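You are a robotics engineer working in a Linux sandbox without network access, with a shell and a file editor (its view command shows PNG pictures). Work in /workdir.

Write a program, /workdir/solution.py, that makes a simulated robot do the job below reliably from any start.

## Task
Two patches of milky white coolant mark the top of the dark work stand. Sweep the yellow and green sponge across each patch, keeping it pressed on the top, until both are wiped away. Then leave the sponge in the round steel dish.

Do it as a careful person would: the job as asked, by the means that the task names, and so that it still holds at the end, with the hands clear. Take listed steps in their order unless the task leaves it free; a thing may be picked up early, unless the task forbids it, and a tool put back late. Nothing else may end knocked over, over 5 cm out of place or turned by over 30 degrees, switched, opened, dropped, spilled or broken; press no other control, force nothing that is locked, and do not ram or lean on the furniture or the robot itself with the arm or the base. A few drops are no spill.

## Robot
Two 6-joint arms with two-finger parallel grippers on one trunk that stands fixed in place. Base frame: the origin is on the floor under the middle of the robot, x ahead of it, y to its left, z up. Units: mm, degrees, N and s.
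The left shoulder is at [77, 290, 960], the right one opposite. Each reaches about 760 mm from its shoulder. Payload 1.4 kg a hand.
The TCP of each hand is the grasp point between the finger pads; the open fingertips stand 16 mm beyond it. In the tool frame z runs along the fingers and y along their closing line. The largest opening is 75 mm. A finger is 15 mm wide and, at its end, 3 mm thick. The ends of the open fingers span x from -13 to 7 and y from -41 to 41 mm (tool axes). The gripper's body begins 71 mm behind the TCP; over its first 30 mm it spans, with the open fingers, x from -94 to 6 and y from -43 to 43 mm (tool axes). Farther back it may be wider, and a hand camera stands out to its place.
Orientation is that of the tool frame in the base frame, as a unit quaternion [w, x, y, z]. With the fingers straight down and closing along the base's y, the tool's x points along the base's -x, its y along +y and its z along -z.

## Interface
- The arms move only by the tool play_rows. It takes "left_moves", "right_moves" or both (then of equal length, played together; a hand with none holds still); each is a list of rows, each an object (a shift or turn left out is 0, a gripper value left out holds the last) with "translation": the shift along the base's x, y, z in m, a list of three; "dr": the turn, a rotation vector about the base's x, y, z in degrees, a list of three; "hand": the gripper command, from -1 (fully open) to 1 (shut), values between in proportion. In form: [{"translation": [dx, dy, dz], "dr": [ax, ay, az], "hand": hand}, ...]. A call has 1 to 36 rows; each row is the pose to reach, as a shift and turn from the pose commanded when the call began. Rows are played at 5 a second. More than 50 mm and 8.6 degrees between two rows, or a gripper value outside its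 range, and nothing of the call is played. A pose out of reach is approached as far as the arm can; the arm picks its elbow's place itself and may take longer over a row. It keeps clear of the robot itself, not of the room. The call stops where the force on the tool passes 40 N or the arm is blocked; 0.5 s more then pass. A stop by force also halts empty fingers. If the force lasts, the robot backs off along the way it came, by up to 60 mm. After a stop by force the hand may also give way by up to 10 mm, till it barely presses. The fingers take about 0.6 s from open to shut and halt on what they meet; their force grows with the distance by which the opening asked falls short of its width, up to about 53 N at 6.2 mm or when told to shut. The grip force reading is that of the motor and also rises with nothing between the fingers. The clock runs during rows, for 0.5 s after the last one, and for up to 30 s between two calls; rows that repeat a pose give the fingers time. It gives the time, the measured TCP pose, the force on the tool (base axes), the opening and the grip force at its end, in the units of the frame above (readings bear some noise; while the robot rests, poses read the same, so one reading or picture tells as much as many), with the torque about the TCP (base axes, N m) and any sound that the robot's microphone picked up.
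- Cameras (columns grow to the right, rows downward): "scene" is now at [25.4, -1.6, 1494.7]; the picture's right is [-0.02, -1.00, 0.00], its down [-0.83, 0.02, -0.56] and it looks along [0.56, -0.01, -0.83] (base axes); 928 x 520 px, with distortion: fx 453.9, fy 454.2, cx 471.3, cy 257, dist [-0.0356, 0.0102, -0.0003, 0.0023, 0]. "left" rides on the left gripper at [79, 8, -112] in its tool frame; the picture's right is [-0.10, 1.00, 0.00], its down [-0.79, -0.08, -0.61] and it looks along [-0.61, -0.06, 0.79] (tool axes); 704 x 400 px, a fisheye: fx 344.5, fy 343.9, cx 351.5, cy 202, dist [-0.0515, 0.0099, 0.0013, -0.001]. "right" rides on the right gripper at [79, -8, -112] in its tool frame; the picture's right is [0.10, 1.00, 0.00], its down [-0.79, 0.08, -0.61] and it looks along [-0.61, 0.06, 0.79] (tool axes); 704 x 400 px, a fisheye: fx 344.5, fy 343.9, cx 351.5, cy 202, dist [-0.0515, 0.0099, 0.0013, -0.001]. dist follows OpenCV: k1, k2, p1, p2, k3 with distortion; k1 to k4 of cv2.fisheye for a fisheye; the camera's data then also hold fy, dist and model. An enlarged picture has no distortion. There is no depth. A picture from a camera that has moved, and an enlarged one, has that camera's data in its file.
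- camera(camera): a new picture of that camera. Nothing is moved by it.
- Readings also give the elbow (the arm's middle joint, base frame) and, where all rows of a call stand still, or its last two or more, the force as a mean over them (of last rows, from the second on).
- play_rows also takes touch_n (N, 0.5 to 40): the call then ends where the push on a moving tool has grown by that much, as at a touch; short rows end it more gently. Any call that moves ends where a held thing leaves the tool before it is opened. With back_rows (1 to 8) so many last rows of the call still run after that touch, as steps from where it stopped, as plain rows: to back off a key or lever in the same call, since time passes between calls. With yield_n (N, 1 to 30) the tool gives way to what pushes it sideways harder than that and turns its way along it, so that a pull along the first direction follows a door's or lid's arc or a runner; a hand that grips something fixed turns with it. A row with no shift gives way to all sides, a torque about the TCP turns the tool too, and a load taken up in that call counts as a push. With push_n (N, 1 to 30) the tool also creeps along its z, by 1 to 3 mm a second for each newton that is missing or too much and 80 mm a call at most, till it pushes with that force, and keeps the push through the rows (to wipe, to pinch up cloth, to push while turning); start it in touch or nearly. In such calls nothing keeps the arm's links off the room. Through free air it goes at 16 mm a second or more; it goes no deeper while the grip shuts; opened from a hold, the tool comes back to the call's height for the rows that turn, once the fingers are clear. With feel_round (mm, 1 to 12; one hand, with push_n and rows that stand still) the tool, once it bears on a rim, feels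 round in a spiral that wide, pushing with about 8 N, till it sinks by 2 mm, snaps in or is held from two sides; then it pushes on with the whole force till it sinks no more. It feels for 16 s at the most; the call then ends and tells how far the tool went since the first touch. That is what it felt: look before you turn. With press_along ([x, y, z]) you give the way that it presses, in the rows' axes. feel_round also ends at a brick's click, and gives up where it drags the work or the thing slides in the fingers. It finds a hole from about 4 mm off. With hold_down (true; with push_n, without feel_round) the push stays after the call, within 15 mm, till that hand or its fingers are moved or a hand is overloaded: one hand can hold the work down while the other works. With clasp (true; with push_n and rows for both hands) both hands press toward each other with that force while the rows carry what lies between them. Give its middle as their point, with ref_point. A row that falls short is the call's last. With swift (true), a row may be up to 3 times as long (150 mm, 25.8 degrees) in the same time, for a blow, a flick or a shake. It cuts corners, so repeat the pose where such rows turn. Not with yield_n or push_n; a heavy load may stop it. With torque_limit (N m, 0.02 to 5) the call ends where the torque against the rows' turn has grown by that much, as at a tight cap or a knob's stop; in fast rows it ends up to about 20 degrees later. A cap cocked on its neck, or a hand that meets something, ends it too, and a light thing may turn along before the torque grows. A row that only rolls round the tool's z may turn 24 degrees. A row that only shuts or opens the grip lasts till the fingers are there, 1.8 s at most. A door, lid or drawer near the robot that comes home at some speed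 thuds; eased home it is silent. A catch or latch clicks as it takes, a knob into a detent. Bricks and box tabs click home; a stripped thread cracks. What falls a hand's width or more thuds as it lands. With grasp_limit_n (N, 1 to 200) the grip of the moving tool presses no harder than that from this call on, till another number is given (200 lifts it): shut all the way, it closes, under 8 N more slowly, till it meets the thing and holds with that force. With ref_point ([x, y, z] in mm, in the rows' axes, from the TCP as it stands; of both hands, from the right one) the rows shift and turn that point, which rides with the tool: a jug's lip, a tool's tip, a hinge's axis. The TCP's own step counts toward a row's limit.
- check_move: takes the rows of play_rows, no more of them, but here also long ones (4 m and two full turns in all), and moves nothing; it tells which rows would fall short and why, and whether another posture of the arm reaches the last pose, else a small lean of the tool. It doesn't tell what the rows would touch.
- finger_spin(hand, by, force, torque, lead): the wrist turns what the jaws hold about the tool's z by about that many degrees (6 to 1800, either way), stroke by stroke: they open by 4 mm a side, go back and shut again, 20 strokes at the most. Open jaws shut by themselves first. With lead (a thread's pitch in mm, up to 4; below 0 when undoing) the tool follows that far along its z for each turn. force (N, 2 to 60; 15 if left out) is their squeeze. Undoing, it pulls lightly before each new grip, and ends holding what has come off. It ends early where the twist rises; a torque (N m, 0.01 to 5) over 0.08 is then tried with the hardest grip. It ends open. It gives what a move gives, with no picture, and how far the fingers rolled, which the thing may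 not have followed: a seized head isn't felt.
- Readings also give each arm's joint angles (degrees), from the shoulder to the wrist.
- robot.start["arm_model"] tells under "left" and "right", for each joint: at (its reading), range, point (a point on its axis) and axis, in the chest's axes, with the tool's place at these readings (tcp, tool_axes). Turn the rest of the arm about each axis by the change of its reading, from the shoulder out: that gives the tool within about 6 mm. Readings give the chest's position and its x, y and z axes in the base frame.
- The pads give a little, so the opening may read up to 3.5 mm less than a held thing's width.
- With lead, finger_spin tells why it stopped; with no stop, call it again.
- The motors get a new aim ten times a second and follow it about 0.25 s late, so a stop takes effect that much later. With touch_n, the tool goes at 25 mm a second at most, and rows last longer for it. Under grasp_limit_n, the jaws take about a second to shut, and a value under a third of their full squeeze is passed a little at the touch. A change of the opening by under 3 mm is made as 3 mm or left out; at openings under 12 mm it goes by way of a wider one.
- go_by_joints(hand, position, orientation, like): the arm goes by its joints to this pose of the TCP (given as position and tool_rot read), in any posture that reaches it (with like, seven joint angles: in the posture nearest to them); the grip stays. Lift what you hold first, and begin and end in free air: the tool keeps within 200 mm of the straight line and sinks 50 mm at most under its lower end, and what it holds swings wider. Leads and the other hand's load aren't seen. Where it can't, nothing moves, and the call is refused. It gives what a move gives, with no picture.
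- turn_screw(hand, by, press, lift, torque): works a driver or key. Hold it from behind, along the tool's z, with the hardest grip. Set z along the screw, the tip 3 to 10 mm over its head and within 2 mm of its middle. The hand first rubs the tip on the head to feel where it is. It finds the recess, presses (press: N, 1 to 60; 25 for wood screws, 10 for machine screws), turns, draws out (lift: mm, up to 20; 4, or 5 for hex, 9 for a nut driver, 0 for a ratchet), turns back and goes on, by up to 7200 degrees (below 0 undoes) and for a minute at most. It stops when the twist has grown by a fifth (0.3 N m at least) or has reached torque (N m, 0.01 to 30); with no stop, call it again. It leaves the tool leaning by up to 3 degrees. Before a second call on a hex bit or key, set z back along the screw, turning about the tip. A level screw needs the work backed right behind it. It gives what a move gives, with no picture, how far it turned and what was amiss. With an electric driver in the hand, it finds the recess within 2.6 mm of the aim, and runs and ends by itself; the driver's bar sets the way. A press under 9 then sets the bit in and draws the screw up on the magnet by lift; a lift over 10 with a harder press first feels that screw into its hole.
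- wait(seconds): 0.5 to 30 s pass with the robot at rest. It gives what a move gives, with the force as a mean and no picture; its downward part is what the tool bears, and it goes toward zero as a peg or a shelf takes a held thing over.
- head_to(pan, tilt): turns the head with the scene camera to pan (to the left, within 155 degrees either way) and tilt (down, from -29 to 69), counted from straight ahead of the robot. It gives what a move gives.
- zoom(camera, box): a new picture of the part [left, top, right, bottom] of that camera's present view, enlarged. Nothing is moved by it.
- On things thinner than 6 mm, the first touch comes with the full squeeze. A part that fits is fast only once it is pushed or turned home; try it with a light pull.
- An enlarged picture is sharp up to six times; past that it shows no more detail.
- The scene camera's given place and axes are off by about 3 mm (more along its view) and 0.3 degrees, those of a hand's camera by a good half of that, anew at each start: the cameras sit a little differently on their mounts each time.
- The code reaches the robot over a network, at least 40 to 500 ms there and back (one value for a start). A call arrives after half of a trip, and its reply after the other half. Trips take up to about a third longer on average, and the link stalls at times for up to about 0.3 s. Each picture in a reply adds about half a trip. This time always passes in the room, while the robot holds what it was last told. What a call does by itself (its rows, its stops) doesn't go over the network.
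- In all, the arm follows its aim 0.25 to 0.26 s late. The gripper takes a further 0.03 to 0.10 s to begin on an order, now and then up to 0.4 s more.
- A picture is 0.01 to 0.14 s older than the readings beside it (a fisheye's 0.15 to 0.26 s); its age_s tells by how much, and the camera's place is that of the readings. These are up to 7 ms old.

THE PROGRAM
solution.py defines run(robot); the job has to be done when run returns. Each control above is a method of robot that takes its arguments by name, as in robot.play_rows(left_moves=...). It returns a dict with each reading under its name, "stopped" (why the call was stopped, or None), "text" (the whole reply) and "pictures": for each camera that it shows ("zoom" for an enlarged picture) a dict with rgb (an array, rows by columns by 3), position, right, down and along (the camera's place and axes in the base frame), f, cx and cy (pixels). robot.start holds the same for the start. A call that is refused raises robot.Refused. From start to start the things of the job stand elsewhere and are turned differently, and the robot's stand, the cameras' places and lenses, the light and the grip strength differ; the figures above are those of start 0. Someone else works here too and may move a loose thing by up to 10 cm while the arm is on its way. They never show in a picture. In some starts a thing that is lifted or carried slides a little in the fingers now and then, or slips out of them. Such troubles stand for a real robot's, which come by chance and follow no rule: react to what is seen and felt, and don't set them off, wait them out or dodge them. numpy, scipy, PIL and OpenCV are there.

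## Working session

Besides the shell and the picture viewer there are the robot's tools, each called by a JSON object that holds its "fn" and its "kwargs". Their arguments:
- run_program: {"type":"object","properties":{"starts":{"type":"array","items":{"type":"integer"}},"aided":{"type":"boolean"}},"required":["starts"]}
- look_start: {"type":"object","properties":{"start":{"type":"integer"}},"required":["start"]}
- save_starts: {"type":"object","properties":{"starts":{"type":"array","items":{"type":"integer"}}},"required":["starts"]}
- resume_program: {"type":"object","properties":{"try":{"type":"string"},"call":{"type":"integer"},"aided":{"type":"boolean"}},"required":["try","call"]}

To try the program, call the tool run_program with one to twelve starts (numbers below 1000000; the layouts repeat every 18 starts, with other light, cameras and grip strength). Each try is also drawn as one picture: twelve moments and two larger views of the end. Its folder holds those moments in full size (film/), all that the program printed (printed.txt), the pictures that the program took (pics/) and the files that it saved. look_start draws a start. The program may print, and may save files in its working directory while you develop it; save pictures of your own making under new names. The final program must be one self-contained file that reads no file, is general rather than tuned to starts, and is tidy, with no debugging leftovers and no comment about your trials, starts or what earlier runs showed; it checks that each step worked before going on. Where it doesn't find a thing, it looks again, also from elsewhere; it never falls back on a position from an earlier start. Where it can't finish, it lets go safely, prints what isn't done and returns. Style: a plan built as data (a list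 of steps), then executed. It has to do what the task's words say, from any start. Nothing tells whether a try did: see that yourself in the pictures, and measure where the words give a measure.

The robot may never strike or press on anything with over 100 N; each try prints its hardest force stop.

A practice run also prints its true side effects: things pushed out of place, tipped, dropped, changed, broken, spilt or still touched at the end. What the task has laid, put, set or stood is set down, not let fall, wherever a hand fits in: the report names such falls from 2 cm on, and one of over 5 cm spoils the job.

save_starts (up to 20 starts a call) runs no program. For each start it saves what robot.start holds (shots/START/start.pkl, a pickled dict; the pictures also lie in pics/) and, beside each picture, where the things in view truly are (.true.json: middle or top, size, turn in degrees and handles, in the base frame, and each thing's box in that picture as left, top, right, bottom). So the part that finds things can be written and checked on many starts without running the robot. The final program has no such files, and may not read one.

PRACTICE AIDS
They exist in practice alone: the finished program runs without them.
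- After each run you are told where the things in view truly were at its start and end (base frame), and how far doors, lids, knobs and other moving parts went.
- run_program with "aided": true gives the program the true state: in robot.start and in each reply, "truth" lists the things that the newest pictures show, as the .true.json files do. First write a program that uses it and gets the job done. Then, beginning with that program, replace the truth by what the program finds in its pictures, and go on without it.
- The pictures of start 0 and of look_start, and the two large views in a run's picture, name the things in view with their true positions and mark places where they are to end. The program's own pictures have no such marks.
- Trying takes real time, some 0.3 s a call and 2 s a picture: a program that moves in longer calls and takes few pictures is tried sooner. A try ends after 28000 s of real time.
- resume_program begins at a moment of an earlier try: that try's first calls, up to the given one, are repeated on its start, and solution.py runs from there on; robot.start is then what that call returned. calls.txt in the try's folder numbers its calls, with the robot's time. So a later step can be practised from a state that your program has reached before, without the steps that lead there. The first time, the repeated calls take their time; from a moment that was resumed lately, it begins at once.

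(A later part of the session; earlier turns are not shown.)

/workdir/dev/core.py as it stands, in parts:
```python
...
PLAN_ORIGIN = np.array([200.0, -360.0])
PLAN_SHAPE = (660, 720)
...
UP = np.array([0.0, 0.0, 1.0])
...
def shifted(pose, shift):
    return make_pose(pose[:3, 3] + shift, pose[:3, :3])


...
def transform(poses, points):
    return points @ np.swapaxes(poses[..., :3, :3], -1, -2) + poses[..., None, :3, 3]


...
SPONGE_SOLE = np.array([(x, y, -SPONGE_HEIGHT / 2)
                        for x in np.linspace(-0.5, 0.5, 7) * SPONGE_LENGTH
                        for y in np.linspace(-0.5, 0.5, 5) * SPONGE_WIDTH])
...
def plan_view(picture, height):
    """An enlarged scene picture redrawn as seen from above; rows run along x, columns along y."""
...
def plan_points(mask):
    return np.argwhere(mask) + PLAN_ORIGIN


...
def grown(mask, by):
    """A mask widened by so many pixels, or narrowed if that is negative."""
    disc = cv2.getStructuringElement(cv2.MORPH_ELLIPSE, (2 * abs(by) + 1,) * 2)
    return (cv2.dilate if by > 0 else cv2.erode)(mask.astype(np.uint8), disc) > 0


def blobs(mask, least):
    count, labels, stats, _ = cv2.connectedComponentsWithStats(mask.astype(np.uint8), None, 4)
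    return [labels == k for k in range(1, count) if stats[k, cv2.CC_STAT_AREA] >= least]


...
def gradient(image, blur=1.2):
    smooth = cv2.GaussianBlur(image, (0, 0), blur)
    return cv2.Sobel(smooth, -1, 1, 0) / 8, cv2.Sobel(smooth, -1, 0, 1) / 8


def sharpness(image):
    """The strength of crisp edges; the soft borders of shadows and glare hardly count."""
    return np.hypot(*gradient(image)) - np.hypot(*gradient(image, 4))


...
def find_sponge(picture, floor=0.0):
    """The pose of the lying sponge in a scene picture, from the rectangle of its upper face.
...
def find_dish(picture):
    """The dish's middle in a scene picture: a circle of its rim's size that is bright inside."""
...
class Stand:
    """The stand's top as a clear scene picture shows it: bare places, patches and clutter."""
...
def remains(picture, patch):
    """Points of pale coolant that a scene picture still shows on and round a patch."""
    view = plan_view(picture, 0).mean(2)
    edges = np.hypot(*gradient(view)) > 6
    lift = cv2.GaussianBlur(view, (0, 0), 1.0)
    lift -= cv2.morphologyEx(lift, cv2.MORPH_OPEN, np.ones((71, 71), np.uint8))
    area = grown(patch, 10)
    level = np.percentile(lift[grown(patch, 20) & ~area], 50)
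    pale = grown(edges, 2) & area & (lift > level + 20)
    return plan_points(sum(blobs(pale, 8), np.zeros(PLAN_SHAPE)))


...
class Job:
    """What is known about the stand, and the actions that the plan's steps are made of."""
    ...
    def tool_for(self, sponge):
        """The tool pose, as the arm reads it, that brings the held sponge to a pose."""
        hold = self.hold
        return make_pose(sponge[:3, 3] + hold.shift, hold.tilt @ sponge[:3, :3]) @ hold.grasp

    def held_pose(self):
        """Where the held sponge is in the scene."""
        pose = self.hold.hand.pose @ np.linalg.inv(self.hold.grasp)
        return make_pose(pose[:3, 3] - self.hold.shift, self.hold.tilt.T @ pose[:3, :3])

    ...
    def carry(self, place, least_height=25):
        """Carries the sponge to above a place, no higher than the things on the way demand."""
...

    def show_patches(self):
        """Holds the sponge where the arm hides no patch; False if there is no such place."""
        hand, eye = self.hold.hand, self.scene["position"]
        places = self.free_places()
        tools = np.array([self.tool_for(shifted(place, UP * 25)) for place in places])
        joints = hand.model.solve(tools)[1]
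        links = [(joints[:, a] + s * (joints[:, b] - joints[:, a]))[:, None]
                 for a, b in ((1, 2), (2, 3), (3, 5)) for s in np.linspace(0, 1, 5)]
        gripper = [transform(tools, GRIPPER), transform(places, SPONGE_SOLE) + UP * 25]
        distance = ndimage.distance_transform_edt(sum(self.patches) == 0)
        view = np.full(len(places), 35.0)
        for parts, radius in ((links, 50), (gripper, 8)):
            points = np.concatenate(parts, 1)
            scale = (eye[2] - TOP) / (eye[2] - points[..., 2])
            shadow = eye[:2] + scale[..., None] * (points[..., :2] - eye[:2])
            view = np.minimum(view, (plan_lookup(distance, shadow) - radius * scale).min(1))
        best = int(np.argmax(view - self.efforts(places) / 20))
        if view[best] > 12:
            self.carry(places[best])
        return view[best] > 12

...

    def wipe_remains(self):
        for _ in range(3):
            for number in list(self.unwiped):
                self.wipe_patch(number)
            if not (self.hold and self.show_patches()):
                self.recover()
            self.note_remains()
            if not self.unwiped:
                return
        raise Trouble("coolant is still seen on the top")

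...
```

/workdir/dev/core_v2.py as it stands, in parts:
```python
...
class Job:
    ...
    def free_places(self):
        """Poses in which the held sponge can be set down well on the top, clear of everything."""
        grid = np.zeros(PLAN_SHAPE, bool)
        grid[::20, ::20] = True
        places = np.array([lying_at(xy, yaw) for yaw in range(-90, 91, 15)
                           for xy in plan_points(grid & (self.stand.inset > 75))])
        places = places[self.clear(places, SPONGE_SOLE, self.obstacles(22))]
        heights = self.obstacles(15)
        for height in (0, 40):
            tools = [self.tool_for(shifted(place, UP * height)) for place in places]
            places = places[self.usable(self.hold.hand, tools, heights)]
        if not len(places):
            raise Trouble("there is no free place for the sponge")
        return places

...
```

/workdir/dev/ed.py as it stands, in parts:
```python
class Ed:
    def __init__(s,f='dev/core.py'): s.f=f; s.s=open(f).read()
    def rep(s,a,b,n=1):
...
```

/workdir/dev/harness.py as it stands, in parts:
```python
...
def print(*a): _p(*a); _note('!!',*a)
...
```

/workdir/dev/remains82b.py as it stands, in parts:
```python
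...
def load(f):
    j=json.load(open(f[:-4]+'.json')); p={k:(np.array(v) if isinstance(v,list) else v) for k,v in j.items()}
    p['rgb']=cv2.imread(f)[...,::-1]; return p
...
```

```bash
cd /workdir && python3 - <<'EOF'
import cv2,json,numpy as np
d='runs/027_start83/pics/'
t=[]
for n in ['113_right','116_right','132_right','141_right','114_zoom','165_zoom']:
    im=cv2.imread(d+n+'.png'); im=cv2.resize(im,(528,300)); cv2.putText(im,n,(4,16),0,0.6,(0,255,255),2); t.append(im)
    j=json.load(open(d+n+'.json')); print(n,{k:j[k] for k in j if k in('position','age_s')})
cv2.imwrite('view/b.jpg',np.vstack([np.hstack(t[:3]),np.hstack(t[3:])]),[1,90])
EOF
cat dev/harness.py | head -60; cat dev/t33.py | head -40
```

```text
113_right {'position': [418.9, -308.7, 842.0], 'age_s': 0.228}
116_right {'position': [498.6, -174.1, 860.0], 'age_s': 0.228}
132_right {'position': [523.5, -214.7, 852.6], 'age_s': 0.221}
141_right {'position': [526.3, -216.2, 823.2], 'age_s': 0.212}
114_zoom {'position': [22.8, -0.1, 1491.8], 'age_s': 0.045}
165_zoom {'position': [22.8, -0.1, 1491.8], 'age_s': 0.041}


# ---- development harness
import pickle as _pk, traceback as _tb, sys as _sys
_run = run
_T = []
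def _note(*a): _T.append(' '.join(str(x) for x in a))
class _Spy:
    def __init__(s, robot): s._r=robot; s.start=robot.start; s.Refused=robot.Refused; s.log=[]
    def __getattr__(s, name):
        def f(**kw):
            r=getattr(s._r,name)(**kw)
            who=[]; fr=_sys._getframe(2)
            while fr and fr.f_code.co_name!='attempt': who.append(fr.f_code.co_name); fr=fr.f_back
            who='<'.join(w for w in who if w not in('play','call','f','g','move','picture','fetch','<genexpr>','sponge_end','wipe_patch','wipe_remains','put_sponge_in_dish','outline_in_jaws'))
            s.log.append((name,dict(kw,who=who),r))
            line=f"{len(s.log)} {who}"
            if name=='play_rows':
                h='left' if 'left_moves' in kw else 'right'
                line+=f" t{r['clock']} {h[0]} n{len(kw[h+'_moves'])} {r[h+'_position']} F{r[h+'_contact_force']} g{r[h+'_finger_gap']}/{r[h+'_grip_force']} q{[int(x) for x in r[h+'_joint angles']]} {r['stopped'] or ''}"
                if 'sound' in r['text'] or 'heard' in r['text']: line+=' SOUND '+' '.join(l for l in r['text'].split('\n') if 'sound' in l or 'heard' in l)
            else:
                for t in r.get('truth') or []:
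                    if t['name'] in('sponge','steel parts dish'): line+=f" {t['name'][:6]}{t['centre']}"
            _note(line)
            return r
        return f
def _wrap(name,show):
    o=globals()[name]
    def g(*a,**k):
        r=o(*a,**k); _note('   ',name,show(r)); return r
    globals()[name]=g
_wrap('fit_sponge',lambda r: None if r is None else (r[:3,3].round(1).tolist(),round(float(heading(r)),1),np.degrees(r[:2,2]).round(1).tolist()))
_wrap('find_dish',lambda r:r); _wrap('find_sponge',lambda r:None if r is None else (r[:2,3].round(1).tolist(),round(float(heading(r))))); _wrap('remains',len); _wrap('find_jaws',lambda r:r); _wrap('find_sponge_end',lambda r:r)
_p=print
def print(*a): _p(*a); _note('!!',*a)
def run(robot):
    spy=_Spy(robot)
    try: _run(spy)
    except Exception: print(_tb.format_exc()[-900:])
    finally:
        _pk.dump(spy.log,open('log.pkl','wb')); open('trace.txt','w').write('\n'.join(_T)+'\n')
import sys; sys.path.insert(0,'dev')
from t12 import *
for r in sys.argv[1:]:
    J=job_from(r); s0=J.sponge.copy(); H=J.obstacles(2); out=[]; n=0
    for dist,ang in product((50,95),range(0,360,30)):
        J.sponge=shifted(s0,turn(UP*ang)@[dist,0,0])
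        if not J.clear([J.sponge],SPONGE_SOLE,H).all(): continue
        n+=1
        if not any(J.best_grasp(h,[J.sponge]) or J.plan_draw(h) for h in J.hands[::-1]): out.append(J.sponge[:2,3].round().astype(int).tolist())
    print(r,s0[:2,3].round(),n,'free; unreachable:',out,flush=True)
```

View /workdir/view/b.jpg

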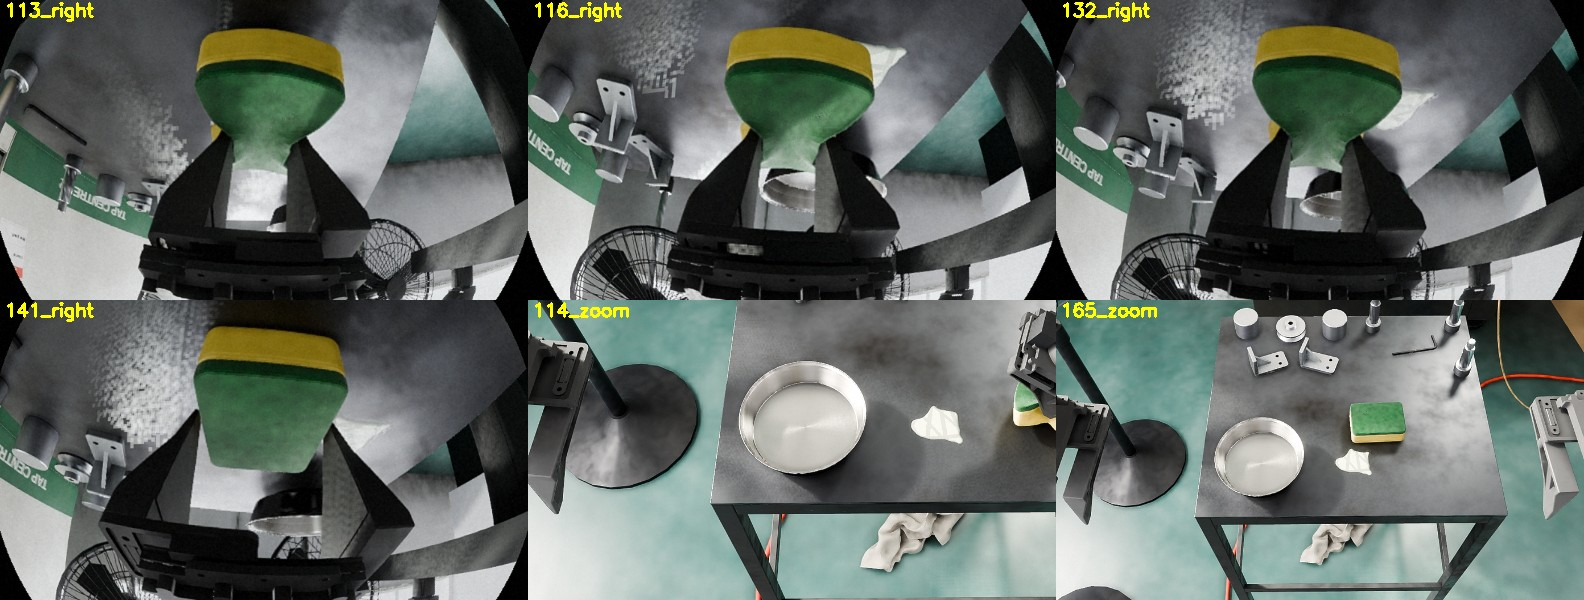

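```bash
cd /workdir && cat > dev/t36.py <<'EOF'
import sys,glob,json,pickle; sys.path.insert(0,'dev')
from core import *
from multiprocessing import Pool
def load(f):
    j=json.load(open(f[:-4]+'.json')); p={k:(np.array(v) if isinstance(v,list) else v) for k,v in j.items()}
    p['rgb']=cv2.imread(f)[...,::-1]; return p
def remains2(picture, patch, thr):
    view = plan_view(picture, 0).mean(2)
    edges = sharpness(view) > thr
    lift = cv2.GaussianBlur(view, (0, 0), 1.0)
    lift -= cv2.morphologyEx(lift, cv2.MORPH_OPEN, np.ones((71, 71), np.uint8))
    area = grown(patch, 10)
    level = np.percentile(lift[grown(patch, 20) & ~area], 50)
    pale = grown(edges, 2) & area & (lift > level + 20)
    return int(np.sum(sum(blobs(pale, 8), np.zeros(PLAN_SHAPE))))
def one(d):
    cv2.setNumThreads(1)
    z=sorted(glob.glob(d+'/pics/*_zoom.png'))
    if not z: return ''
    p=load(z[0]); dish,sp=find_dish(p),find_sponge(p)
    if dish is None or sp is None: return d+' skip'
    P=sorted(Stand(p,dish,sp).patches,key=lambda m:m.any(0).argmax())
    out=d[5:]+' first '+' '.join(f"{len(remains(p,m))}/{remains2(p,m,3)}/{remains2(p,m,4)}" for m in P)
    for f in z:
        if json.load(open(f[:-4]+'.json'))['f']>1700:
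            q=load(f); s=sharpness(plan_view(q,0).mean(2))
            out+=' | '+f[-12:-9]+' '+' '.join(f"{len(remains(q,m))}/{remains2(q,m,3)}/{remains2(q,m,4)} s{s[grown(m,10)].max():.1f}" for m in P)
    return out
if __name__=='__main__':
    ds=sorted(sum([glob.glob('runs/'+a) for a in sys.argv[1:]],[]))
    with Pool(4) as pool:
        for o in pool.imap(one,ds): print(o,flush=True)
EOF
python3 dev/t36.py '024_*' '025_*' '026_*' '027_*'; ls runs | sed 's/_start.*//' | uniq -c | tr '\n' ' '; cat dev/exp_strokes.py | head -40
```

```text
024_start45 first 802/747/719 1086/1468/941 | 157 0/0/0 s2.0 0/0/0 s3.7
024_start46 first 928/831/813 1065/937/922 | 147 0/0/0 s2.1 0/0/0 s2.3
024_start47 first 808/752/712 1178/1535/1099 | 135 0/0/0 s2.1 0/0/0 s2.2
024_start48 first 852/789/746 1175/1276/1005 | 156 0/0/0 s1.8 0/0/0 s1.8
024_start49 first 837/764/734 1108/1545/1131 | 145 0/0/0 s1.7 0/0/0 s2.6
024_start50 first 834/751/734 1058/1503/1047 | 136 0/0/0 s1.9 0/0/0 s2.0
024_start51 first 941/860/835 1202/1594/1043 | 115 0/0/0 s1.5 40/88/26 s4.3 | 150 0/0/0 s1.5 0/0/0 s2.4
024_start52 first 820/767/735 1087/1611/1197 | 113 0/0/0 s1.8 0/0/0 s3.0
024_start53 first 872/789/772 1106/1572/1131 | 137 0/8/0 s5.4 0/0/0 s1.7
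024_start54 first 777/721/700 1085/1506/1063 | 141 0/0/0 s1.9 0/0/0 s2.7
024_start55 first 868/800/776 1087/1589/1171 | 126 0/0/0 s1.8 0/0/0 s1.7
024_start56 first 906/827/801 1151/1461/985 | 122 0/0/0 s1.6 0/0/0 s2.4
025_start47 first 794/735/691 1186/1581/1194 | 138 0/0/0 s2.0 0/0/0 s2.5
025_start57 first 869/799/764 1102/1312/933 | 140 0/0/0 s1.7 0/0/0 s2.0
025_start58 first 823/752/723 1251/1453/1059 | 144 0/0/0 s1.8 95/201/89 s6.2 | 181 0/0/0 s2.0 0/0/0 s2.7
025_start59 first 928/834/810 1220/1177/1053 | 117 0/0/0 s1.4 0/0/0 s2.3
025_start60 first 932/855/830 1160/1463/991 | 140 0/0/0 s1.5 0/0/0 s1.7
025_start61 first 910/827/809 1106/1497/1094 | 147 0/0/0 s1.8 0/0/0 s2.7
025_start62 first 919/829/809 1077/1412/923 | 144 0/0/0 s1.7 0/0/0 s2.2
025_start63 first 832/813/753 1061/1590/1164 | 139 0/0/0 s2.1 0/0/0 s2.8
025_start64 first 889/802/784 1078/1529/1025 | 147 0/0/0 s6.9 0/0/0 s2.2
025_start65 first 729/707/663 1095/1504/1092 | 144 0/0/0 s2.3 0/0/0 s3.9
025_start66 first 818/766/733 1109/1541/1075 | 151 0/0/0 s1.9 0/0/0 s1.7
025_start67 first 808/742/717 1112/1532/1041 | 126 0/0/0 s2.0 0/0/0 s3.4
026_start68 first 853/794/770 1093/1460/943 | 123 0/0/0 s1.8 0/0/0 s2.7
026_start69 first 941/848/826 1166/1462/1021 | 121 0/0/0 s1.6 0/0/0 s2.2
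026_start70 first 848/797/767 1156/1671/1212 | 117 0/0/0 s1.9 0/0/0 s2.6
026_start71 first 927/840/820 1152/1040/1003 | 111 0/0/0 s4.0 0/0/0 s2.2
026_start72 first 844/782/754 1186/1431/1033 | 158 0/0/0 s2.0 0/0/0 s2.1
026_start73 first 889/810/787 1147/1640/1207 | 141 0/0/0 s2.1 0/0/0 s1.5
026_start74 first 918/822/808 1158/1603/1176 | 116 0/0/0 s1.8 0/0/0 s2.0
026_start75 first 893/808/791 1091/967/937 | 149 0/0/0 s1.9 0/0/0 s3.3
026_start76 first 802/748/720 1138/1549/1063 | 146 0/0/0 s1.8 14/43/20 s5.3 | 181 0/0/0 s1.8 0/0/0 s1.9
026_start77 first 918/825/806 1219/1607/1180 | 116 0/0/0 s2.4 0/0/0 s4.0
026_start78 first 907/812/791 1122/1268/966 | 141 0/0/0 s1.5 0/0/0 s3.0
026_start79 first 925/833/813 1176/1495/1094 | 149 0/0/0 s1.8 0/0/0 s2.7
027_start104729 first 971/871/848 1275/1452/1079 | 111 0/0/0 s1.8 0/0/0 s3.0
027_start250007 first 922/831/798 1227/1553/1060 | 106 0/0/0 s1.7 0/0/0 s3.4
027_start377771 first 940/852/826 1246/1466/1164 | 112 0/0/0 s1.7 0/12/0 s4.9
027_start512346 first 845/785/759 1141/1394/1033 | 147 0/0/0 s1.9 0/0/0 s2.4
027_start731113 first 920/829/813 1121/1397/998 | 156 0/0/0 s1.6 0/0/0 s1.9
027_start80 first 869/805/786 1028/1413/915 | 151 0/0/0 s1.8 0/0/0 s1.7
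027_start81 first 766/720/684 1068/1411/1064 | 139 0/0/0 s1.9 0/0/0 s1.7
027_start82 first 853/788/769 1021/1403/1051 | 140 50/0/0 s6.5 0/0/0 s1.7 | 175 55/0/0 s7.3 0/0/0 s1.8 | 211 66/0/0 s7.4 0/0/0 s2.0 | 332 17/0/0 s4.7 0/0/0 s1.8 | 366 10/0/0 s4.9 0/0/0 s1.7 | 399 16/0/0 s4.8 0/0/0 s1.7 | 490 0/0/0 s3.8 0/0/0 s1.8
027_start83 first 790/743/715 1149/1557/1092 | 237 0/0/0 s2.1 0/0/0 s2.1
027_start84 first 775/728/696 1059/1570/1070 | 148 0/0/0 s2.0 0/0/0 s2.7
027_start85 first 807/765/720 1060/1580/1194 | 144 0/0/0 s1.8 0/0/0 s2.1
027_start999331 first 830/778/759 1051/1376/955 | 142 0/0/0 s2.0 0/0/0 s2.9
      1 002       1 003       1 004       1 005       8 006       2 007       2 008       1 009       2 010       2 011       1 012       1 013       1 014       1 015       4 016       6 017       8 018      12 019       1 020       3 021       6 022       4 023      12 024      12 025      12 026      12 027 
def _wp(self):
    pts=list(self.unwiped); allp=plan_points(sum(self.patches))
    def shot(): self.look(allp.min(0)-60,allp.max(0)+60)
    for k in (0,1):
        for n in range(3):
            self.fetch(pts[k].mean(0)); self.wipe(pts[k]); self.show_patches(); shot()
            if n==0:
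                for _ in range(2): self.link.call('wait',seconds=20); shot()
PLAN[1]=Step('exp',_wp,1); del PLAN[2]
```

```bash
cd /workdir && cp dev/core.py dev/core_v6.py && python3 - <<'EOF'
s=open('dev/core.py').read()
def rep(a,b):
    global s
    assert s.count(a)==1,a
    s=s.replace(a,b)
rep('''    def show_patches(self):
        """Holds the sponge where the arm hides no patch; False if there is no such place."""
''','''    def show_patches(self, margin):
        """Holds the sponge where the arm hides no patch, by that margin if possible; False if
        there is no such place."""
''')
rep("view = np.full(len(places), 35.0)","view = np.full(len(places), margin, float)")
rep('''    def wipe_remains(self):
        for _ in range(3):
''','''    def wipe_remains(self):
        # The margin widens, because the border of the sponge's shadow can pass for coolant.
        for margin in (35, 75, 115):
''')
rep("self.hold and self.show_patches())","self.hold and self.show_patches(margin))")
open('dev/core_margin_only.py','w').write(s)
rep("edges = np.hypot(*gradient(view)) > 6","edges = sharpness(view) > 4")
open('dev/core.py','w').write(s)
EOF
diff dev/core_v6.py dev/core.py; awk 'length>100' dev/core.py; cp dev/core_v6.py /tmp/core_old.py
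sed -i 's/^from core import \*/from core_v6 import */' dev/t36.py; python3 dev/t36.py '020_*' '021_*' '022_*' '023_*'; cat dev/t12.py | head -50
```

```text
363c363
<     edges = np.hypot(*gradient(view)) > 6
---
>     edges = sharpness(view) > 4
989,990c989,991
<     def show_patches(self):
<         """Holds the sponge where the arm hides no patch; False if there is no such place."""
---
>     def show_patches(self, margin):
>         """Holds the sponge where the arm hides no patch, by that margin if possible; False if
>         there is no such place."""
999c1000
<         view = np.full(len(places), 35.0)
---
>         view = np.full(len(places), margin, float)
1123c1124,1125
<         for _ in range(3):
---
>         # The margin widens, because the border of the sponge's shadow can pass for coolant.
>         for margin in (35, 75, 115):
1126c1128
<             if not (self.hold and self.show_patches()):
---
>             if not (self.hold and self.show_patches(margin)):
020_start40 first 819/757/729 1171/1626/1167 | 101 0/0/0 s5.4 1290/1605/1077 s29.1 | 104 0/0/0 s5.2 1274/1598/1064 s29.2 | 107 0/0/0 s5.2 1281/1593/1085 s29.2 | 136 0/0/0 s2.4 1256/1536/1044 s31.8 | 164 0/0/0 s1.9 1234/1549/1014 s32.3 | 191 0/0/0 s1.9 1957/2242/1899 s11.6 | 194 0/0/0 s1.9 0/0/0 s3.1 | 197 0/0/0 s1.9 0/0/0 s2.9 | 229 0/0/0 s2.0 0/0/0 s2.9 | 255 0/0/0 s1.9 0/0/0 s3.0
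021_start35 first 839/776/755 1070/1420/926 | 112 0/0/0 s1.7 0/0/0 s2.2
021_start43 first 936/841/819 1158/1034/1016 | 144 0/0/0 s2.1 13/24/12 s5.6 | 182 0/0/0 s2.2 0/0/0 s3.1
021_start44 first 941/849/823 1139/1524/1041 | 140 0/0/0 s2.0 0/0/0 s2.4
022_start22 first 776/765/725 1151/1620/1207 | 149 0/0/0 s5.4 0/0/0 s2.6
022_start23 first 960/872/852 1274/1103/1087 | 119 0/0/0 s1.8 0/0/0 s3.1
022_start24 first 916/837/818 1105/1538/970 | 195 0/0/0 s1.7 0/0/0 s1.9
022_start25 first 898/804/789 1095/1405/991 | 193 0/0/0 s1.8 0/0/0 s2.3
022_start34 first 875/806/782 1135/1472/980 | 122 0/0/0 s1.8 24/0/0 s3.5 | 160 0/0/0 s2.0 0/0/0 s4.3
022_start35 first 820/789/744 1071/1533/1074 | 118 0/0/0 s3.7 0/0/0 s2.1
023_start22 first 775/765/725 1152/1620/1207 | 139 0/0/0 s1.7 28/96/0 s4.0 | 175 0/0/0 s1.8 0/0/0 s2.4
023_start23 first 953/868/850 1282/1100/1087 | 118 0/0/0 s1.9 0/0/0 s3.0
023_start24 first 916/837/817 1105/1538/969 | 203 0/0/0 s1.7 0/0/0 s2.3
023_start36 first 805/774/713 1134/1484/1010 | 202 0/0/0 s2.0 0/0/0 s3.0
import sys; sys.path.insert(0,'dev')
from core import *
import pickle
def job_from(run,call=None):
    log=pickle.load(open(f'runs/{run}/log.pkl','rb'))
    class R:
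        class Refused(Exception): pass
    r=R(); r.start=pickle.load(open('shots/0/start.pkl','rb')); J=Job(r)
    zs=[l[2]['pictures']['zoom'] for l in log if l[0]=='zoom']
    p=zs[0] if call is None else log[call-1][2]['pictures']['zoom']
    J.dish,J.sponge=find_dish(p),find_sponge(p); J.stand=Stand(p,J.dish,J.sponge)
    J.patches=sorted(J.stand.patches,key=lambda q:q.any(0).argmax()); J.unwiped=[plan_points(grown(q,3)) for q in J.patches]
    J.scene=next(l[2]['pictures']['scene'] for l in log if l[0]=='camera'); return J
if __name__=='__main__':
    J=job_from(sys.argv[1]); h=J.hands[1]
    bearing=h.model.bearing(J.sponge[:2,3]); print(J.sponge[:3,3],heading(J.sponge),bearing)
    for along,pitch in product((8,-8),range(20,51,5)):
        lean=pointing_down(bearing,pitch); t=make_pose(J.sponge[:3,3]+turn(UP*bearing)@[along,0,16]-lean@FINGERTIP,lean)
        P=transform(t,GRIPPER); b=plan_lookup(J.obstacles(10),P)
        print(along,pitch,h.model.solve([t])[0].round(),J.clear([t],GRIPPER,J.obstacles(10)),[(p.round().tolist(),float(x)) for p,x in zip(P,b) if x>0 and p[2]-TOP<x+8][:2])
    H=J.obstacles(4)
    for d in (0,20,40,60,90,120):
        pl=shifted(J.sponge,turn(UP*bearing)@[-d,0,0]); P=transform(pl,SPONGE_SOLE); b=plan_lookup(H,P); print(d,[(p[:2].round().tolist(),float(x)) for p,x in zip(P,b) if x>0][:3])
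```

```bash
cd /workdir && cat > dev/t37.py <<'EOF'
import sys,glob,json; sys.path.insert(0,'dev')
from core_v6 import *
import core
def load(f):
    j=json.load(open(f[:-4]+'.json')); p={k:(np.array(v) if isinstance(v,list) else v) for k,v in j.items()}
    p['rgb']=cv2.imread(f)[...,::-1]; return p
tiles=[]
for d,n in [('022_start34','122'),('023_start22','139'),('021_start43','144'),('024_start51','115'),('025_start58','144'),('026_start76','146')]:
    d='runs/'+d
    z=sorted(glob.glob(d+'/pics/*_zoom.png')); p=load(z[0])
    m=sorted(Stand(p,find_dish(p),find_sponge(p)).patches,key=lambda m:m.any(0).argmax())[1]
    c=np.argwhere(m).mean(0).astype(int)
    q=load(f'{d}/pics/{n}_zoom.png')
    v=np.clip(plan_view(q,0),0,255).astype(np.uint8).copy(); v2=v.copy()
    for x,y in (remains(q,m)-PLAN_ORIGIN).astype(int): v2[x,y]=(255,0,0)
    for x,y in (core.remains(q,m)-PLAN_ORIGIN).astype(int): v2[x,y]=(0,255,0)
    t=np.vstack([a[c[0]-55:c[0]+55,c[1]-55:c[1]+55] for a in (v,v2)])[...,::-1].copy()
    t=cv2.resize(t,None,fx=2,fy=2,interpolation=cv2.INTER_CUBIC)
    cv2.putText(t,d[5:],(2,14),0,0.5,(0,255,255),1); tiles.append(t)
cv2.imwrite('view/b.jpg',np.hstack(tiles),[1,92])
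EOF
python3 dev/t37.py
```

```text
(no output)
```

View /workdir/view/b.jpg

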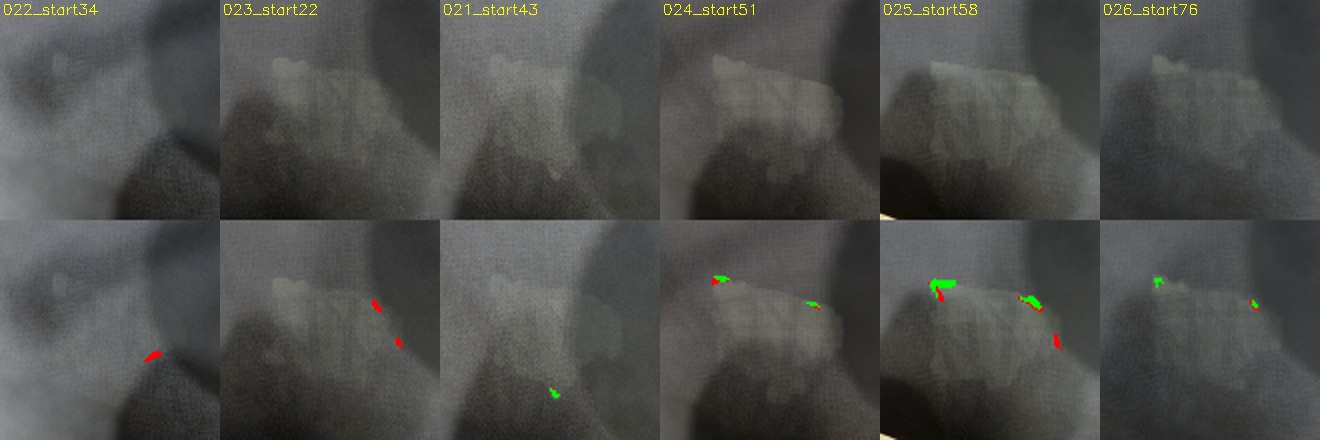

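```bash
cd /workdir && cp dev/core_margin_only.py solution.py && python3 -m py_compile solution.py && echo ok
```

```text
ok
```

{"fn": "run_program", "kwargs": {"starts": [82]}}

```text
start 82: the program ran to its end; ended at 266 s after 206 calls; force stops 0; side effects: none; picture: runs/028_start82/film.png
truly, at the start (base frame, mm): sponge middle [618.0, -3.0, 736.0]; steel parts dish middle [469.0, 242.0, 741.0], turned -177.0 degrees
truly, at the end (base frame, mm): sponge middle [471.0, 238.0, 750.0]; steel parts dish middle [469.0, 242.0, 741.0], turned -177.0 degrees; low pedestal fan rotor middle [236.0, 671.0, 900.0], turned to 0.0 degrees (shut 0.0, open 360.0)
truly, parts that move: low pedestal fan rotor turns from 0 (shut) to 360 (open) degrees: 0 at the start, 0 to 0 on the way, 0 at the end
Done: both patches are wiped away and the sponge lies in the dish.
```

```bash
cd /workdir && cp dev/core.py solution.py && python3 dev/t36.py '028_*'
```

```text
028_start82 first 859/795/770 1024/1409/1066 | 139 0/0/0 s3.8 0/0/0 s2.2
```

```bash
cd /workdir && cp dev/core.py solution.py && cat >> solution.py <<'EOF'


_note_remains, _looks = Job.note_remains, []
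def _forced(self):
    _note_remains(self)
    _looks.append(1)
    print("look", len(_looks), "held at", self.hold and self.held_pose()[:3, 3].round(), "found", {k: len(v) for k, v in self.unwiped.items()})
    if len(_looks) < 3:
        number = len(_looks) % 2
        self.unwiped[number] = plan_points(self.patches[number])[:40]
Job.note_remains = _forced
EOF
python3 -m py_compile solution.py && echo ok
```

```text
ok
```

{"fn": "run_program", "kwargs": {"starts": [82,81,104729], "aided": true}}

```text
start 82: the program ran to its end; ended at 370 s after 281 calls; force stops 0; side effects: none; picture: runs/029_start82/film.png
truly, at the start (base frame, mm): sponge middle [618.0, -3.0, 736.0]; steel parts dish middle [469.0, 242.0, 741.0], turned -177.0 degrees
truly, at the end (base frame, mm): sponge middle [472.0, 238.0, 750.0]; steel parts dish middle [469.0, 242.0, 741.0], turned -177.0 degrees; low pedestal fan rotor middle [236.0, 671.0, 900.0], turned to 0.0 degrees (shut 0.0, open 360.0)
truly, parts that move: low pedestal fan rotor turns from 0 (shut) to 360 (open) degrees: 0 at the start, 0 to 0 on the way, 0 at the end
look 1 held at [ 600. -124.  797.] found {}
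look 2 held at [ 600. -125.  795.] found {}
look 3 held at [ 601. -125.  795.] found {}
Done: both patches are wiped away and the sponge lies in the dish.

start 81: the program ran to its end; ended at 436 s after 281 calls; force stops 0; side effects: none; picture: runs/029_start81/film.png
truly, at the start (base frame, mm): sponge middle [643.0, -162.0, 736.0]; steel parts dish middle [538.0, 132.0, 741.0], turned -88.0 degrees; stepped steel shaft middle [650.0, -278.0, 762.0], turned 120.0 degrees; hex key middle [715.0, -190.0, 722.0], turned -80.0 degrees; cast angle bracket middle [671.0, 1.0, 742.0], turned -108.0 degrees; dark work stand middle [575.0, -50.0, 360.0], turned -90.0 degrees
truly, at the end (base frame, mm): sponge middle [546.0, 131.0, 750.0]; steel parts dish middle [538.0, 132.0, 741.0], turned -88.0 degrees; low pedestal fan rotor middle [236.0, 571.0, 900.0], turned to 0.0 degrees (shut 0.0, open 360.0)
truly, parts that move: low pedestal fan rotor turns from 0 (shut) to 360 (open) degrees: 0 at the start, 0 to 0 on the way, 0 at the end
look 1 held at [ 600. -159.  773.] found {}
look 2 held at [ 601. -160.  773.] found {}
look 3 held at [ 601. -161.  775.] found {}
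Done: both patches are wiped away and the sponge lies in the dish.

start 104729: the program ran to its end; ended at 294 s after 199 calls; force stops 0; side effects: none; picture: runs/029_start104729/film.png
truly, at the start (base frame, mm): sponge middle [475.0, -3.0, 736.0]; steel parts dish middle [322.0, 158.0, 741.0], turned 67.0 degrees; stepped steel shaft middle [550.0, -228.0, 762.0], turned 120.0 degrees; cast angle bracket middle [569.0, 151.0, 742.0], turned -69.0 degrees; hex key middle [615.0, -140.0, 722.0], turned -80.0 degrees; cast angle bracket middle [571.0, 51.0, 742.0], turned -108.0 degrees; stepped steel shaft middle [665.0, -60.0, 762.0], turned -60.0 degrees; stepped steel shaft middle [665.0, -225.0, 762.0], turned -90.0 degrees; dark work stand middle [475.0, 0.0, 360.0], turned -90.0 degrees; round aluminium billet middle [655.0, 20.0, 740.0], turned -30.0 degrees; turned pulley middle [655.0, 110.0, 733.0], turned 0.0 degrees; round aluminium billet middle [660.0, 200.0, 740.0], turned 30.0 degrees
truly, at the end (base frame, mm): sponge middle [322.0, 158.0, 750.0]; steel parts dish middle [322.0, 158.0, 741.0], turned 67.0 degrees; low pedestal fan rotor middle [136.0, 621.0, 900.0], turned to 0.0 degrees (shut 0.0, open 360.0); stepped steel shaft middle [550.0, -228.0, 762.0], turned 120.0 degrees; cast angle bracket middle [569.0, 151.0, 742.0], turned -69.0 degrees
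truly, parts that move: low pedestal fan rotor turns from 0 (shut) to 360 (open) degrees: 0 at the start, 0 to 0 on the way, 0 at the end
look 1 held at [460.   3. 773.] found {}
look 2 held at [521. -61. 772.] found {}
look 3 held at [521. -61. 780.] found {}
Done: both patches are wiped away and the sponge lies in the dish.
```

```bash
cd /workdir && cp dev/core_v6.py solution.py && python3 - <<'EOF'
import sys,glob,json; sys.path.insert(0,'dev')
from t36 import *
for d in ['runs/027_start82','runs/028_start82','runs/029_start82']:
    z=sorted(glob.glob(d+'/pics/*_zoom.png')); p=load(z[0])
    P=sorted(Stand(p,find_dish(p),find_sponge(p)).patches,key=lambda m:m.any(0).argmax())
    R=sorted(glob.glob(d+'/pics/*_right.json'))
    for f in z:
        if json.load(open(f[:-4]+'.json'))['f']>1700:
            n=int(f[-12:-9]); r=[x for x in R if int(x[-14:-11])<n][-1]
            v=plan_view(load(f),0).mean(2)
            print(d[5:],n,'hand camera at',json.load(open(r))['position'],'crispness %.1f'%sharpness(v)[grown(P[0],10)].max(),'gradient %.1f'%np.hypot(*gradient(v))[grown(P[0],10)].max())
EOF
```

```text
027_start82 140 hand camera at [516.8, -214.2, 861.1] crispness 6.5 gradient 17.6
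027_start82 175 hand camera at [516.8, -214.1, 856.9] crispness 7.3 gradient 18.4
027_start82 211 hand camera at [515.3, -213.5, 856.3] crispness 7.4 gradient 18.4
027_start82 332 hand camera at [525.5, -217.7, 883.8] crispness 4.7 gradient 14.8
027_start82 366 hand camera at [526.6, -216.6, 884.2] crispness 4.9 gradient 15.1
027_start82 399 hand camera at [525.5, -217.8, 884.0] crispness 4.8 gradient 15.0
027_start82 490 hand camera at [513.5, -168.2, 843.1] crispness 3.8 gradient 10.1
028_start82 139 hand camera at [517.5, -215.9, 890.4] crispness 3.8 gradient 13.5
029_start82 147 hand camera at [493.1, -179.9, 879.1] crispness 5.4 gradient 15.4
029_start82 183 hand camera at [491.9, -179.5, 876.8] crispness 4.5 gradient 14.2
029_start82 218 hand camera at [493.8, -179.8, 876.6] crispness 5.4 gradient 15.2
```

```bash
cd /workdir && python3 - <<'EOF'
s=open('dev/core_v6.py').read()
def rep(a,b):
    global s
    assert s.count(a)==1,a
    s=s.replace(a,b)
rep('''    def show_patches(self):
        """Holds the sponge where the arm hides no patch; False if there is no such place."""
''','''    def show_patches(self, height):
        """Holds the sponge so high where the arm hides no patch; False if there is no place."""
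''')
rep("self.tool_for(shifted(place, UP * 25)) for place in places","self.tool_for(shifted(place, UP * height)) for place in places")
rep("transform(places, SPONGE_SOLE) + UP * 25]","transform(places, SPONGE_SOLE) + UP * height]")
rep("            self.carry(places[best])\n","            self.carry(places[best], height)\n")
rep('''    def wipe_remains(self):
        for _ in range(3):
''','''    def wipe_remains(self):
        # Held higher, the sponge casts a softer shadow, whose border cannot pass for coolant.
        for height in (25, 50, 75):
''')
rep("self.hold and self.show_patches())","self.hold and self.show_patches(height))")
rep("edges = np.hypot(*gradient(view)) > 6","edges = sharpness(view) > 4")
open('dev/core.py','w').write(s)
EOF
diff dev/core_v6.py dev/core.py; awk 'length>100' dev/core.py; cp dev/core.py solution.py && cat >> solution.py <<'EOF'


_note_remains, _looks = Job.note_remains, []
def _forced(self):
    _note_remains(self)
    _looks.append(1)
    print("look", len(_looks), "held at", self.hold and self.held_pose()[:3, 3].round(), "found", {k: len(v) for k, v in self.unwiped.items()})
    if len(_looks) < 3:
        number = len(_looks) % 2
        self.unwiped[number] = plan_points(self.patches[number])[:40]
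Job.note_remains = _forced
EOF
python3 -m py_compile solution.py && echo ok
```

```text
363c363
<     edges = np.hypot(*gradient(view)) > 6
---
>     edges = sharpness(view) > 4
989,990c989,990
<     def show_patches(self):
<         """Holds the sponge where the arm hides no patch; False if there is no such place."""
---
>     def show_patches(self, height):
>         """Holds the sponge so high where the arm hides no patch; False if there is no place."""
993c993
<         tools = np.array([self.tool_for(shifted(place, UP * 25)) for place in places])
---
>         tools = np.array([self.tool_for(shifted(place, UP * height)) for place in places])
997c997
<         gripper = [transform(tools, GRIPPER), transform(places, SPONGE_SOLE) + UP * 25]
---
>         gripper = [transform(tools, GRIPPER), transform(places, SPONGE_SOLE) + UP * height]
1007c1007
<             self.carry(places[best])
---
>             self.carry(places[best], height)
1123c1123,1124
<         for _ in range(3):
---
>         # Held higher, the sponge casts a softer shadow, whose border cannot pass for coolant.
>         for height in (25, 50, 75):
1126c1127
<             if not (self.hold and self.show_patches()):
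---
>             if not (self.hold and self.show_patches(height)):
ok
```

{"fn": "run_program", "kwargs": {"starts": [82,81,104729,83], "aided": true}}

```text
start 82: the program ran to its end; ended at 382 s after 288 calls; force stops 0; side effects: none; picture: runs/030_start82/film.png
truly, at the start (base frame, mm): sponge middle [618.0, -3.0, 736.0]; steel parts dish middle [469.0, 242.0, 741.0], turned -177.0 degrees
truly, at the end (base frame, mm): sponge middle [475.0, 239.0, 750.0]; steel parts dish middle [469.0, 242.0, 741.0], turned -177.0 degrees; low pedestal fan rotor middle [236.0, 671.0, 900.0], turned to 0.0 degrees (shut 0.0, open 360.0)
truly, parts that move: low pedestal fan rotor turns from 0 (shut) to 360 (open) degrees: 0 at the start, 0 to 0 on the way, 0 at the end
look 1 held at [ 599. -121.  796.] found {}
look 2 held at [578. -82. 800.] found {}
look 3 held at [557. -79. 823.] found {}
Done: both patches are wiped away and the sponge lies in the dish.

start 81: the program ran to its end; ended at 455 s after 291 calls; force stops 0; side effects: none; picture: runs/030_start81/film.png
truly, at the start (base frame, mm): sponge middle [643.0, -162.0, 736.0]; steel parts dish middle [538.0, 132.0, 741.0], turned -88.0 degrees; stepped steel shaft middle [650.0, -278.0, 762.0], turned 120.0 degrees; hex key middle [715.0, -190.0, 722.0], turned -80.0 degrees; cast angle bracket middle [671.0, 1.0, 742.0], turned -108.0 degrees; dark work stand middle [575.0, -50.0, 360.0], turned -90.0 degrees
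truly, at the end (base frame, mm): sponge middle [546.0, 130.0, 750.0]; steel parts dish middle [538.0, 132.0, 741.0], turned -88.0 degrees; low pedestal fan rotor middle [236.0, 571.0, 900.0], turned to 0.0 degrees (shut 0.0, open 360.0)
truly, parts that move: low pedestal fan rotor turns from 0 (shut) to 360 (open) degrees: 0 at the start, 0 to 0 on the way, 0 at the end
look 1 held at [ 598. -159.  773.] found {}
look 2 held at [ 619. -158.  798.] found {}
look 3 held at [ 618. -178.  823.] found {}
Done: both patches are wiped away and the sponge lies in the dish.

start 104729: the program ran to its end; ended at 287 s after 192 calls; force stops 0; side effects: none; picture: runs/030_start104729/film.png
truly, at the start (base frame, mm): sponge middle [475.0, -3.0, 736.0]; steel parts dish middle [322.0, 158.0, 741.0], turned 67.0 degrees; stepped steel shaft middle [550.0, -228.0, 762.0], turned 120.0 degrees; cast angle bracket middle [569.0, 151.0, 742.0], turned -69.0 degrees; hex key middle [615.0, -140.0, 722.0], turned -80.0 degrees; cast angle bracket middle [571.0, 51.0, 742.0], turned -108.0 degrees; stepped steel shaft middle [665.0, -60.0, 762.0], turned -60.0 degrees; stepped steel shaft middle [665.0, -225.0, 762.0], turned -90.0 degrees; dark work stand middle [475.0, 0.0, 360.0], turned -90.0 degrees; round aluminium billet middle [655.0, 20.0, 740.0], turned -30.0 degrees; turned pulley middle [655.0, 110.0, 733.0], turned 0.0 degrees; round aluminium billet middle [660.0, 200.0, 740.0], turned 30.0 degrees
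truly, at the end (base frame, mm): sponge middle [322.0, 155.0, 750.0]; steel parts dish middle [322.0, 158.0, 741.0], turned 67.0 degrees; low pedestal fan rotor middle [136.0, 621.0, 900.0], turned to 0.0 degrees (shut 0.0, open 360.0); stepped steel shaft middle [550.0, -228.0, 762.0], turned 120.0 degrees; cast angle bracket middle [569.0, 151.0, 742.0], turned -69.0 degrees
truly, parts that move: low pedestal fan rotor turns from 0 (shut) to 360 (open) degrees: 0 at the start, 0 to 0 on the way, 0 at the end
look 1 held at [459.   1. 772.] found {1: 27}
look 2 held at [439. -40. 795.] found {}
look 3 held at [ 459. -121.  819.] found {}
Done: both patches are wiped away and the sponge lies in the dish.

start 83: the program ran to its end; ended at 586 s after 438 calls; force stops 0; side effects: crew sponge tipped; picture: runs/030_start83/film.png
truly, at the start (base frame, mm): sponge middle [619.0, -113.0, 736.0]; steel parts dish middle [442.0, 103.0, 741.0], turned -111.0 degrees; stepped steel shaft middle [650.0, -278.0, 762.0], turned 120.0 degrees; cast angle bracket middle [669.0, 101.0, 742.0], turned -69.0 degrees
truly, at the end (base frame, mm): sponge middle [417.0, 61.0, 752.0]; steel parts dish middle [522.0, 116.0, 741.0], turned -106.0 degrees; low pedestal fan rotor middle [236.0, 571.0, 900.0], turned to 0.0 degrees (shut 0.0, open 360.0)
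truly, parts that move: low pedestal fan rotor turns from 0 (shut) to 360 (open) degrees: 0 at the start, 0 to 0 on the way, 0 at the end
look 1 held at [560. -97. 778.] found {}
look 2 held at [ 559. -118.  802.] found {}
look 3 held at [ 539. -183.  822.] found {}
Trying to leave the sponge in the dish: the sponge does not lie in the dish.
Trying to leave the sponge in the dish: the sponge does not lie as it was seen.
Trying to leave the sponge in the dish: the sponge does not lie as it was seen.
Trying to leave the sponge in the dish: the sponge does not lie as it was seen.
Trying to leave the sponge in the dish: the sponge does not lie as it was seen.
Trying to leave the sponge in the dish: the sponge does not lie as it was seen.
Trying to leave the sponge in the dish: the sponge does not lie as it was seen.
Trying to leave the sponge in the dish: the sponge does not lie as it was seen.
Not done: leave the sponge in the dish.
```

```bash
cd /workdir && cp dev/core_v6.py solution.py; ls runs/030_start83/pics | grep png | tr '\n' ' '; echo; cut -c1-200 runs/030_start83/calls.txt | sed -n 290,440p | sed 's/play_rows/p/' | tr '\n' ';'
```

```text
000_left.png 000_right.png 000_scene.png 005_scene.png 006_zoom.png 007_zoom.png 011_right.png 034_zoom.png 038_right.png 042_right.png 045_right.png 048_right.png 057_right.png 063_right.png 067_right.png 070_right.png 071_zoom.png 073_right.png 089_zoom.png 108_right.png 109_zoom.png 111_right.png 125_zoom.png 141_right.png 143_right.png 144_zoom.png 145_zoom.png 147_right.png 158_zoom.png 171_right.png 174_right.png 175_zoom.png 176_zoom.png 178_right.png 189_zoom.png 203_right.png 206_right.png 207_zoom.png 210_right.png 218_right.png 245_zoom.png 248_left.png 253_left.png 255_left.png 260_left.png 268_left.png 274_left.png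 277_left.png 280_left.png 283_left.png 286_zoom.png 298_left.png 317_zoom.png 318_zoom.png 319_zoom.png 336_zoom.png 337_zoom.png 341_left.png 344_zoom.png 345_zoom.png 359_zoom.png 360_zoom.png 363_left.png 366_zoom.png 367_zoom.png 382_zoom.png 383_zoom.png 386_left.png 389_zoom.png 391_zoom.png 405_zoom.png 406_zoom.png 410_left.png 413_zoom.png 414_zoom.png 429_zoom.png 430_zoom.png 433_left.png 436_zoom.png 437_zoom.png 456_zoom.png 457_zoom.png 460_left.png 463_zoom.png 464_zoom.png 479_zoom.png 480_zoom.png 483_left.png 
290 379.6 s p;291 380.4 s p;292 381.6 s p;293 383.5 s p;294 385.5 s p;295 386.3 s p;296 388.9 s p;297 389.0 s zoom;298 389.4 s zoom;299 393.2 s p;300 394.6 s p;301 394.7 s camera;302 396.0 s p;303 399.4 s p;304 399.5 s zoom;305 400.0 s zoom;306 402.5 s p;307 404.0 s p;308 406.0 s p;309 407.4 s p;310 408.2 s p;311 409.2 s p;312 410.0 s p;313 411.0 s p;314 412.8 s p;315 415.0 s p;316 415.8 s p;317 418.4 s p;318 418.5 s zoom;319 418.9 s zoom;320 422.7 s p;321 424.2 s p;322 424.2 s camera;323 425.6 s p;324 429.0 s p;325 429.1 s zoom;326 429.5 s zoom;327 432.0 s p;328 433.4 s p;329 435.6 s p;330 437.0 s p;331 437.8 s p;332 438.9 s p;333 439.8 s p;334 440.9 s p;335 442.0 s p;336 443.8 s p;337 445.8 s p;338 446.6 s p;339 449.2 s p;340 449.3 s zoom;341 449.8 s zoom;342 453.8 s p;343 455.2 s p;344 455.2 s camera;345 456.6 s p;346 460.0 s p;347 460.1 s zoom;348 460.5 s zoom;349 463.1 s p;350 464.5 s p;351 466.5 s p;352 467.9 s p;353 468.7 s p;354 469.7 s p;355 470.7 s p;356 471.8 s p;357 472.8 s p;358 474.6 s p;359 476.6 s p;360 477.4 s p;361 480.0 s p;362 480.1 s zoom;363 480.5 s zoom;364 484.6 s p;365 486.0 s p;366 486.0 s camera;367 487.4 s p;368 490.8 s p;369 490.9 s zoom;370 491.3 s zoom;371 493.8 s p;372 495.2 s p;373 497.2 s p;374 498.6 s p;375 499.4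 s p;376 500.4 s p;377 501.5 s p;378 502.5 s p;379 503.5 s p;380 505.3 s p;381 507.5 s p;382 508.3 s p;383 510.9 s p;384 511.0 s zoom;385 511.4 s zoom;386 515.2 s p;387 516.6 s p;388 516.7 s camera;389 518.0 s p;390 521.2 s p;391 521.3 s zoom;392 521.8 s zoom;393 524.3 s p;394 525.7 s p;395 527.7 s p;396 529.1 s p;397 529.9 s p;398 530.8 s p;399 531.6 s p;400 532.4 s p;401 533.4 s p;402 534.2 s p;403 535.2 s p;404 536.0 s p;405 537.1 s p;406 538.9 s p;407 541.3 s p;408 542.1 s p;409 545.0 s p;410 545.0 s zoom;411 545.5 s zoom;412 549.2 s p;413 550.6 s p;414 550.7 s camera;415 552.2 s p;416 555.6 s p;417 555.7 s zoom;418 556.2 s zoom;419 558.7 s p;420 560.1 s p;421 562.1 s p;422 563.7 s p;423 564.5 s p;424 565.5 s p;425 566.5 s p;426 567.5 s p;427 568.6 s p;428 570.4 s p;429 572.4 s p;430 573.2 s p;431 575.8 s p;432 575.9 s zoom;433 576.4 s zoom;434 580.1 s p;435 581.5 s p;436 581.6 s camera;437 582.9 s p;438 586.4 s p;
```

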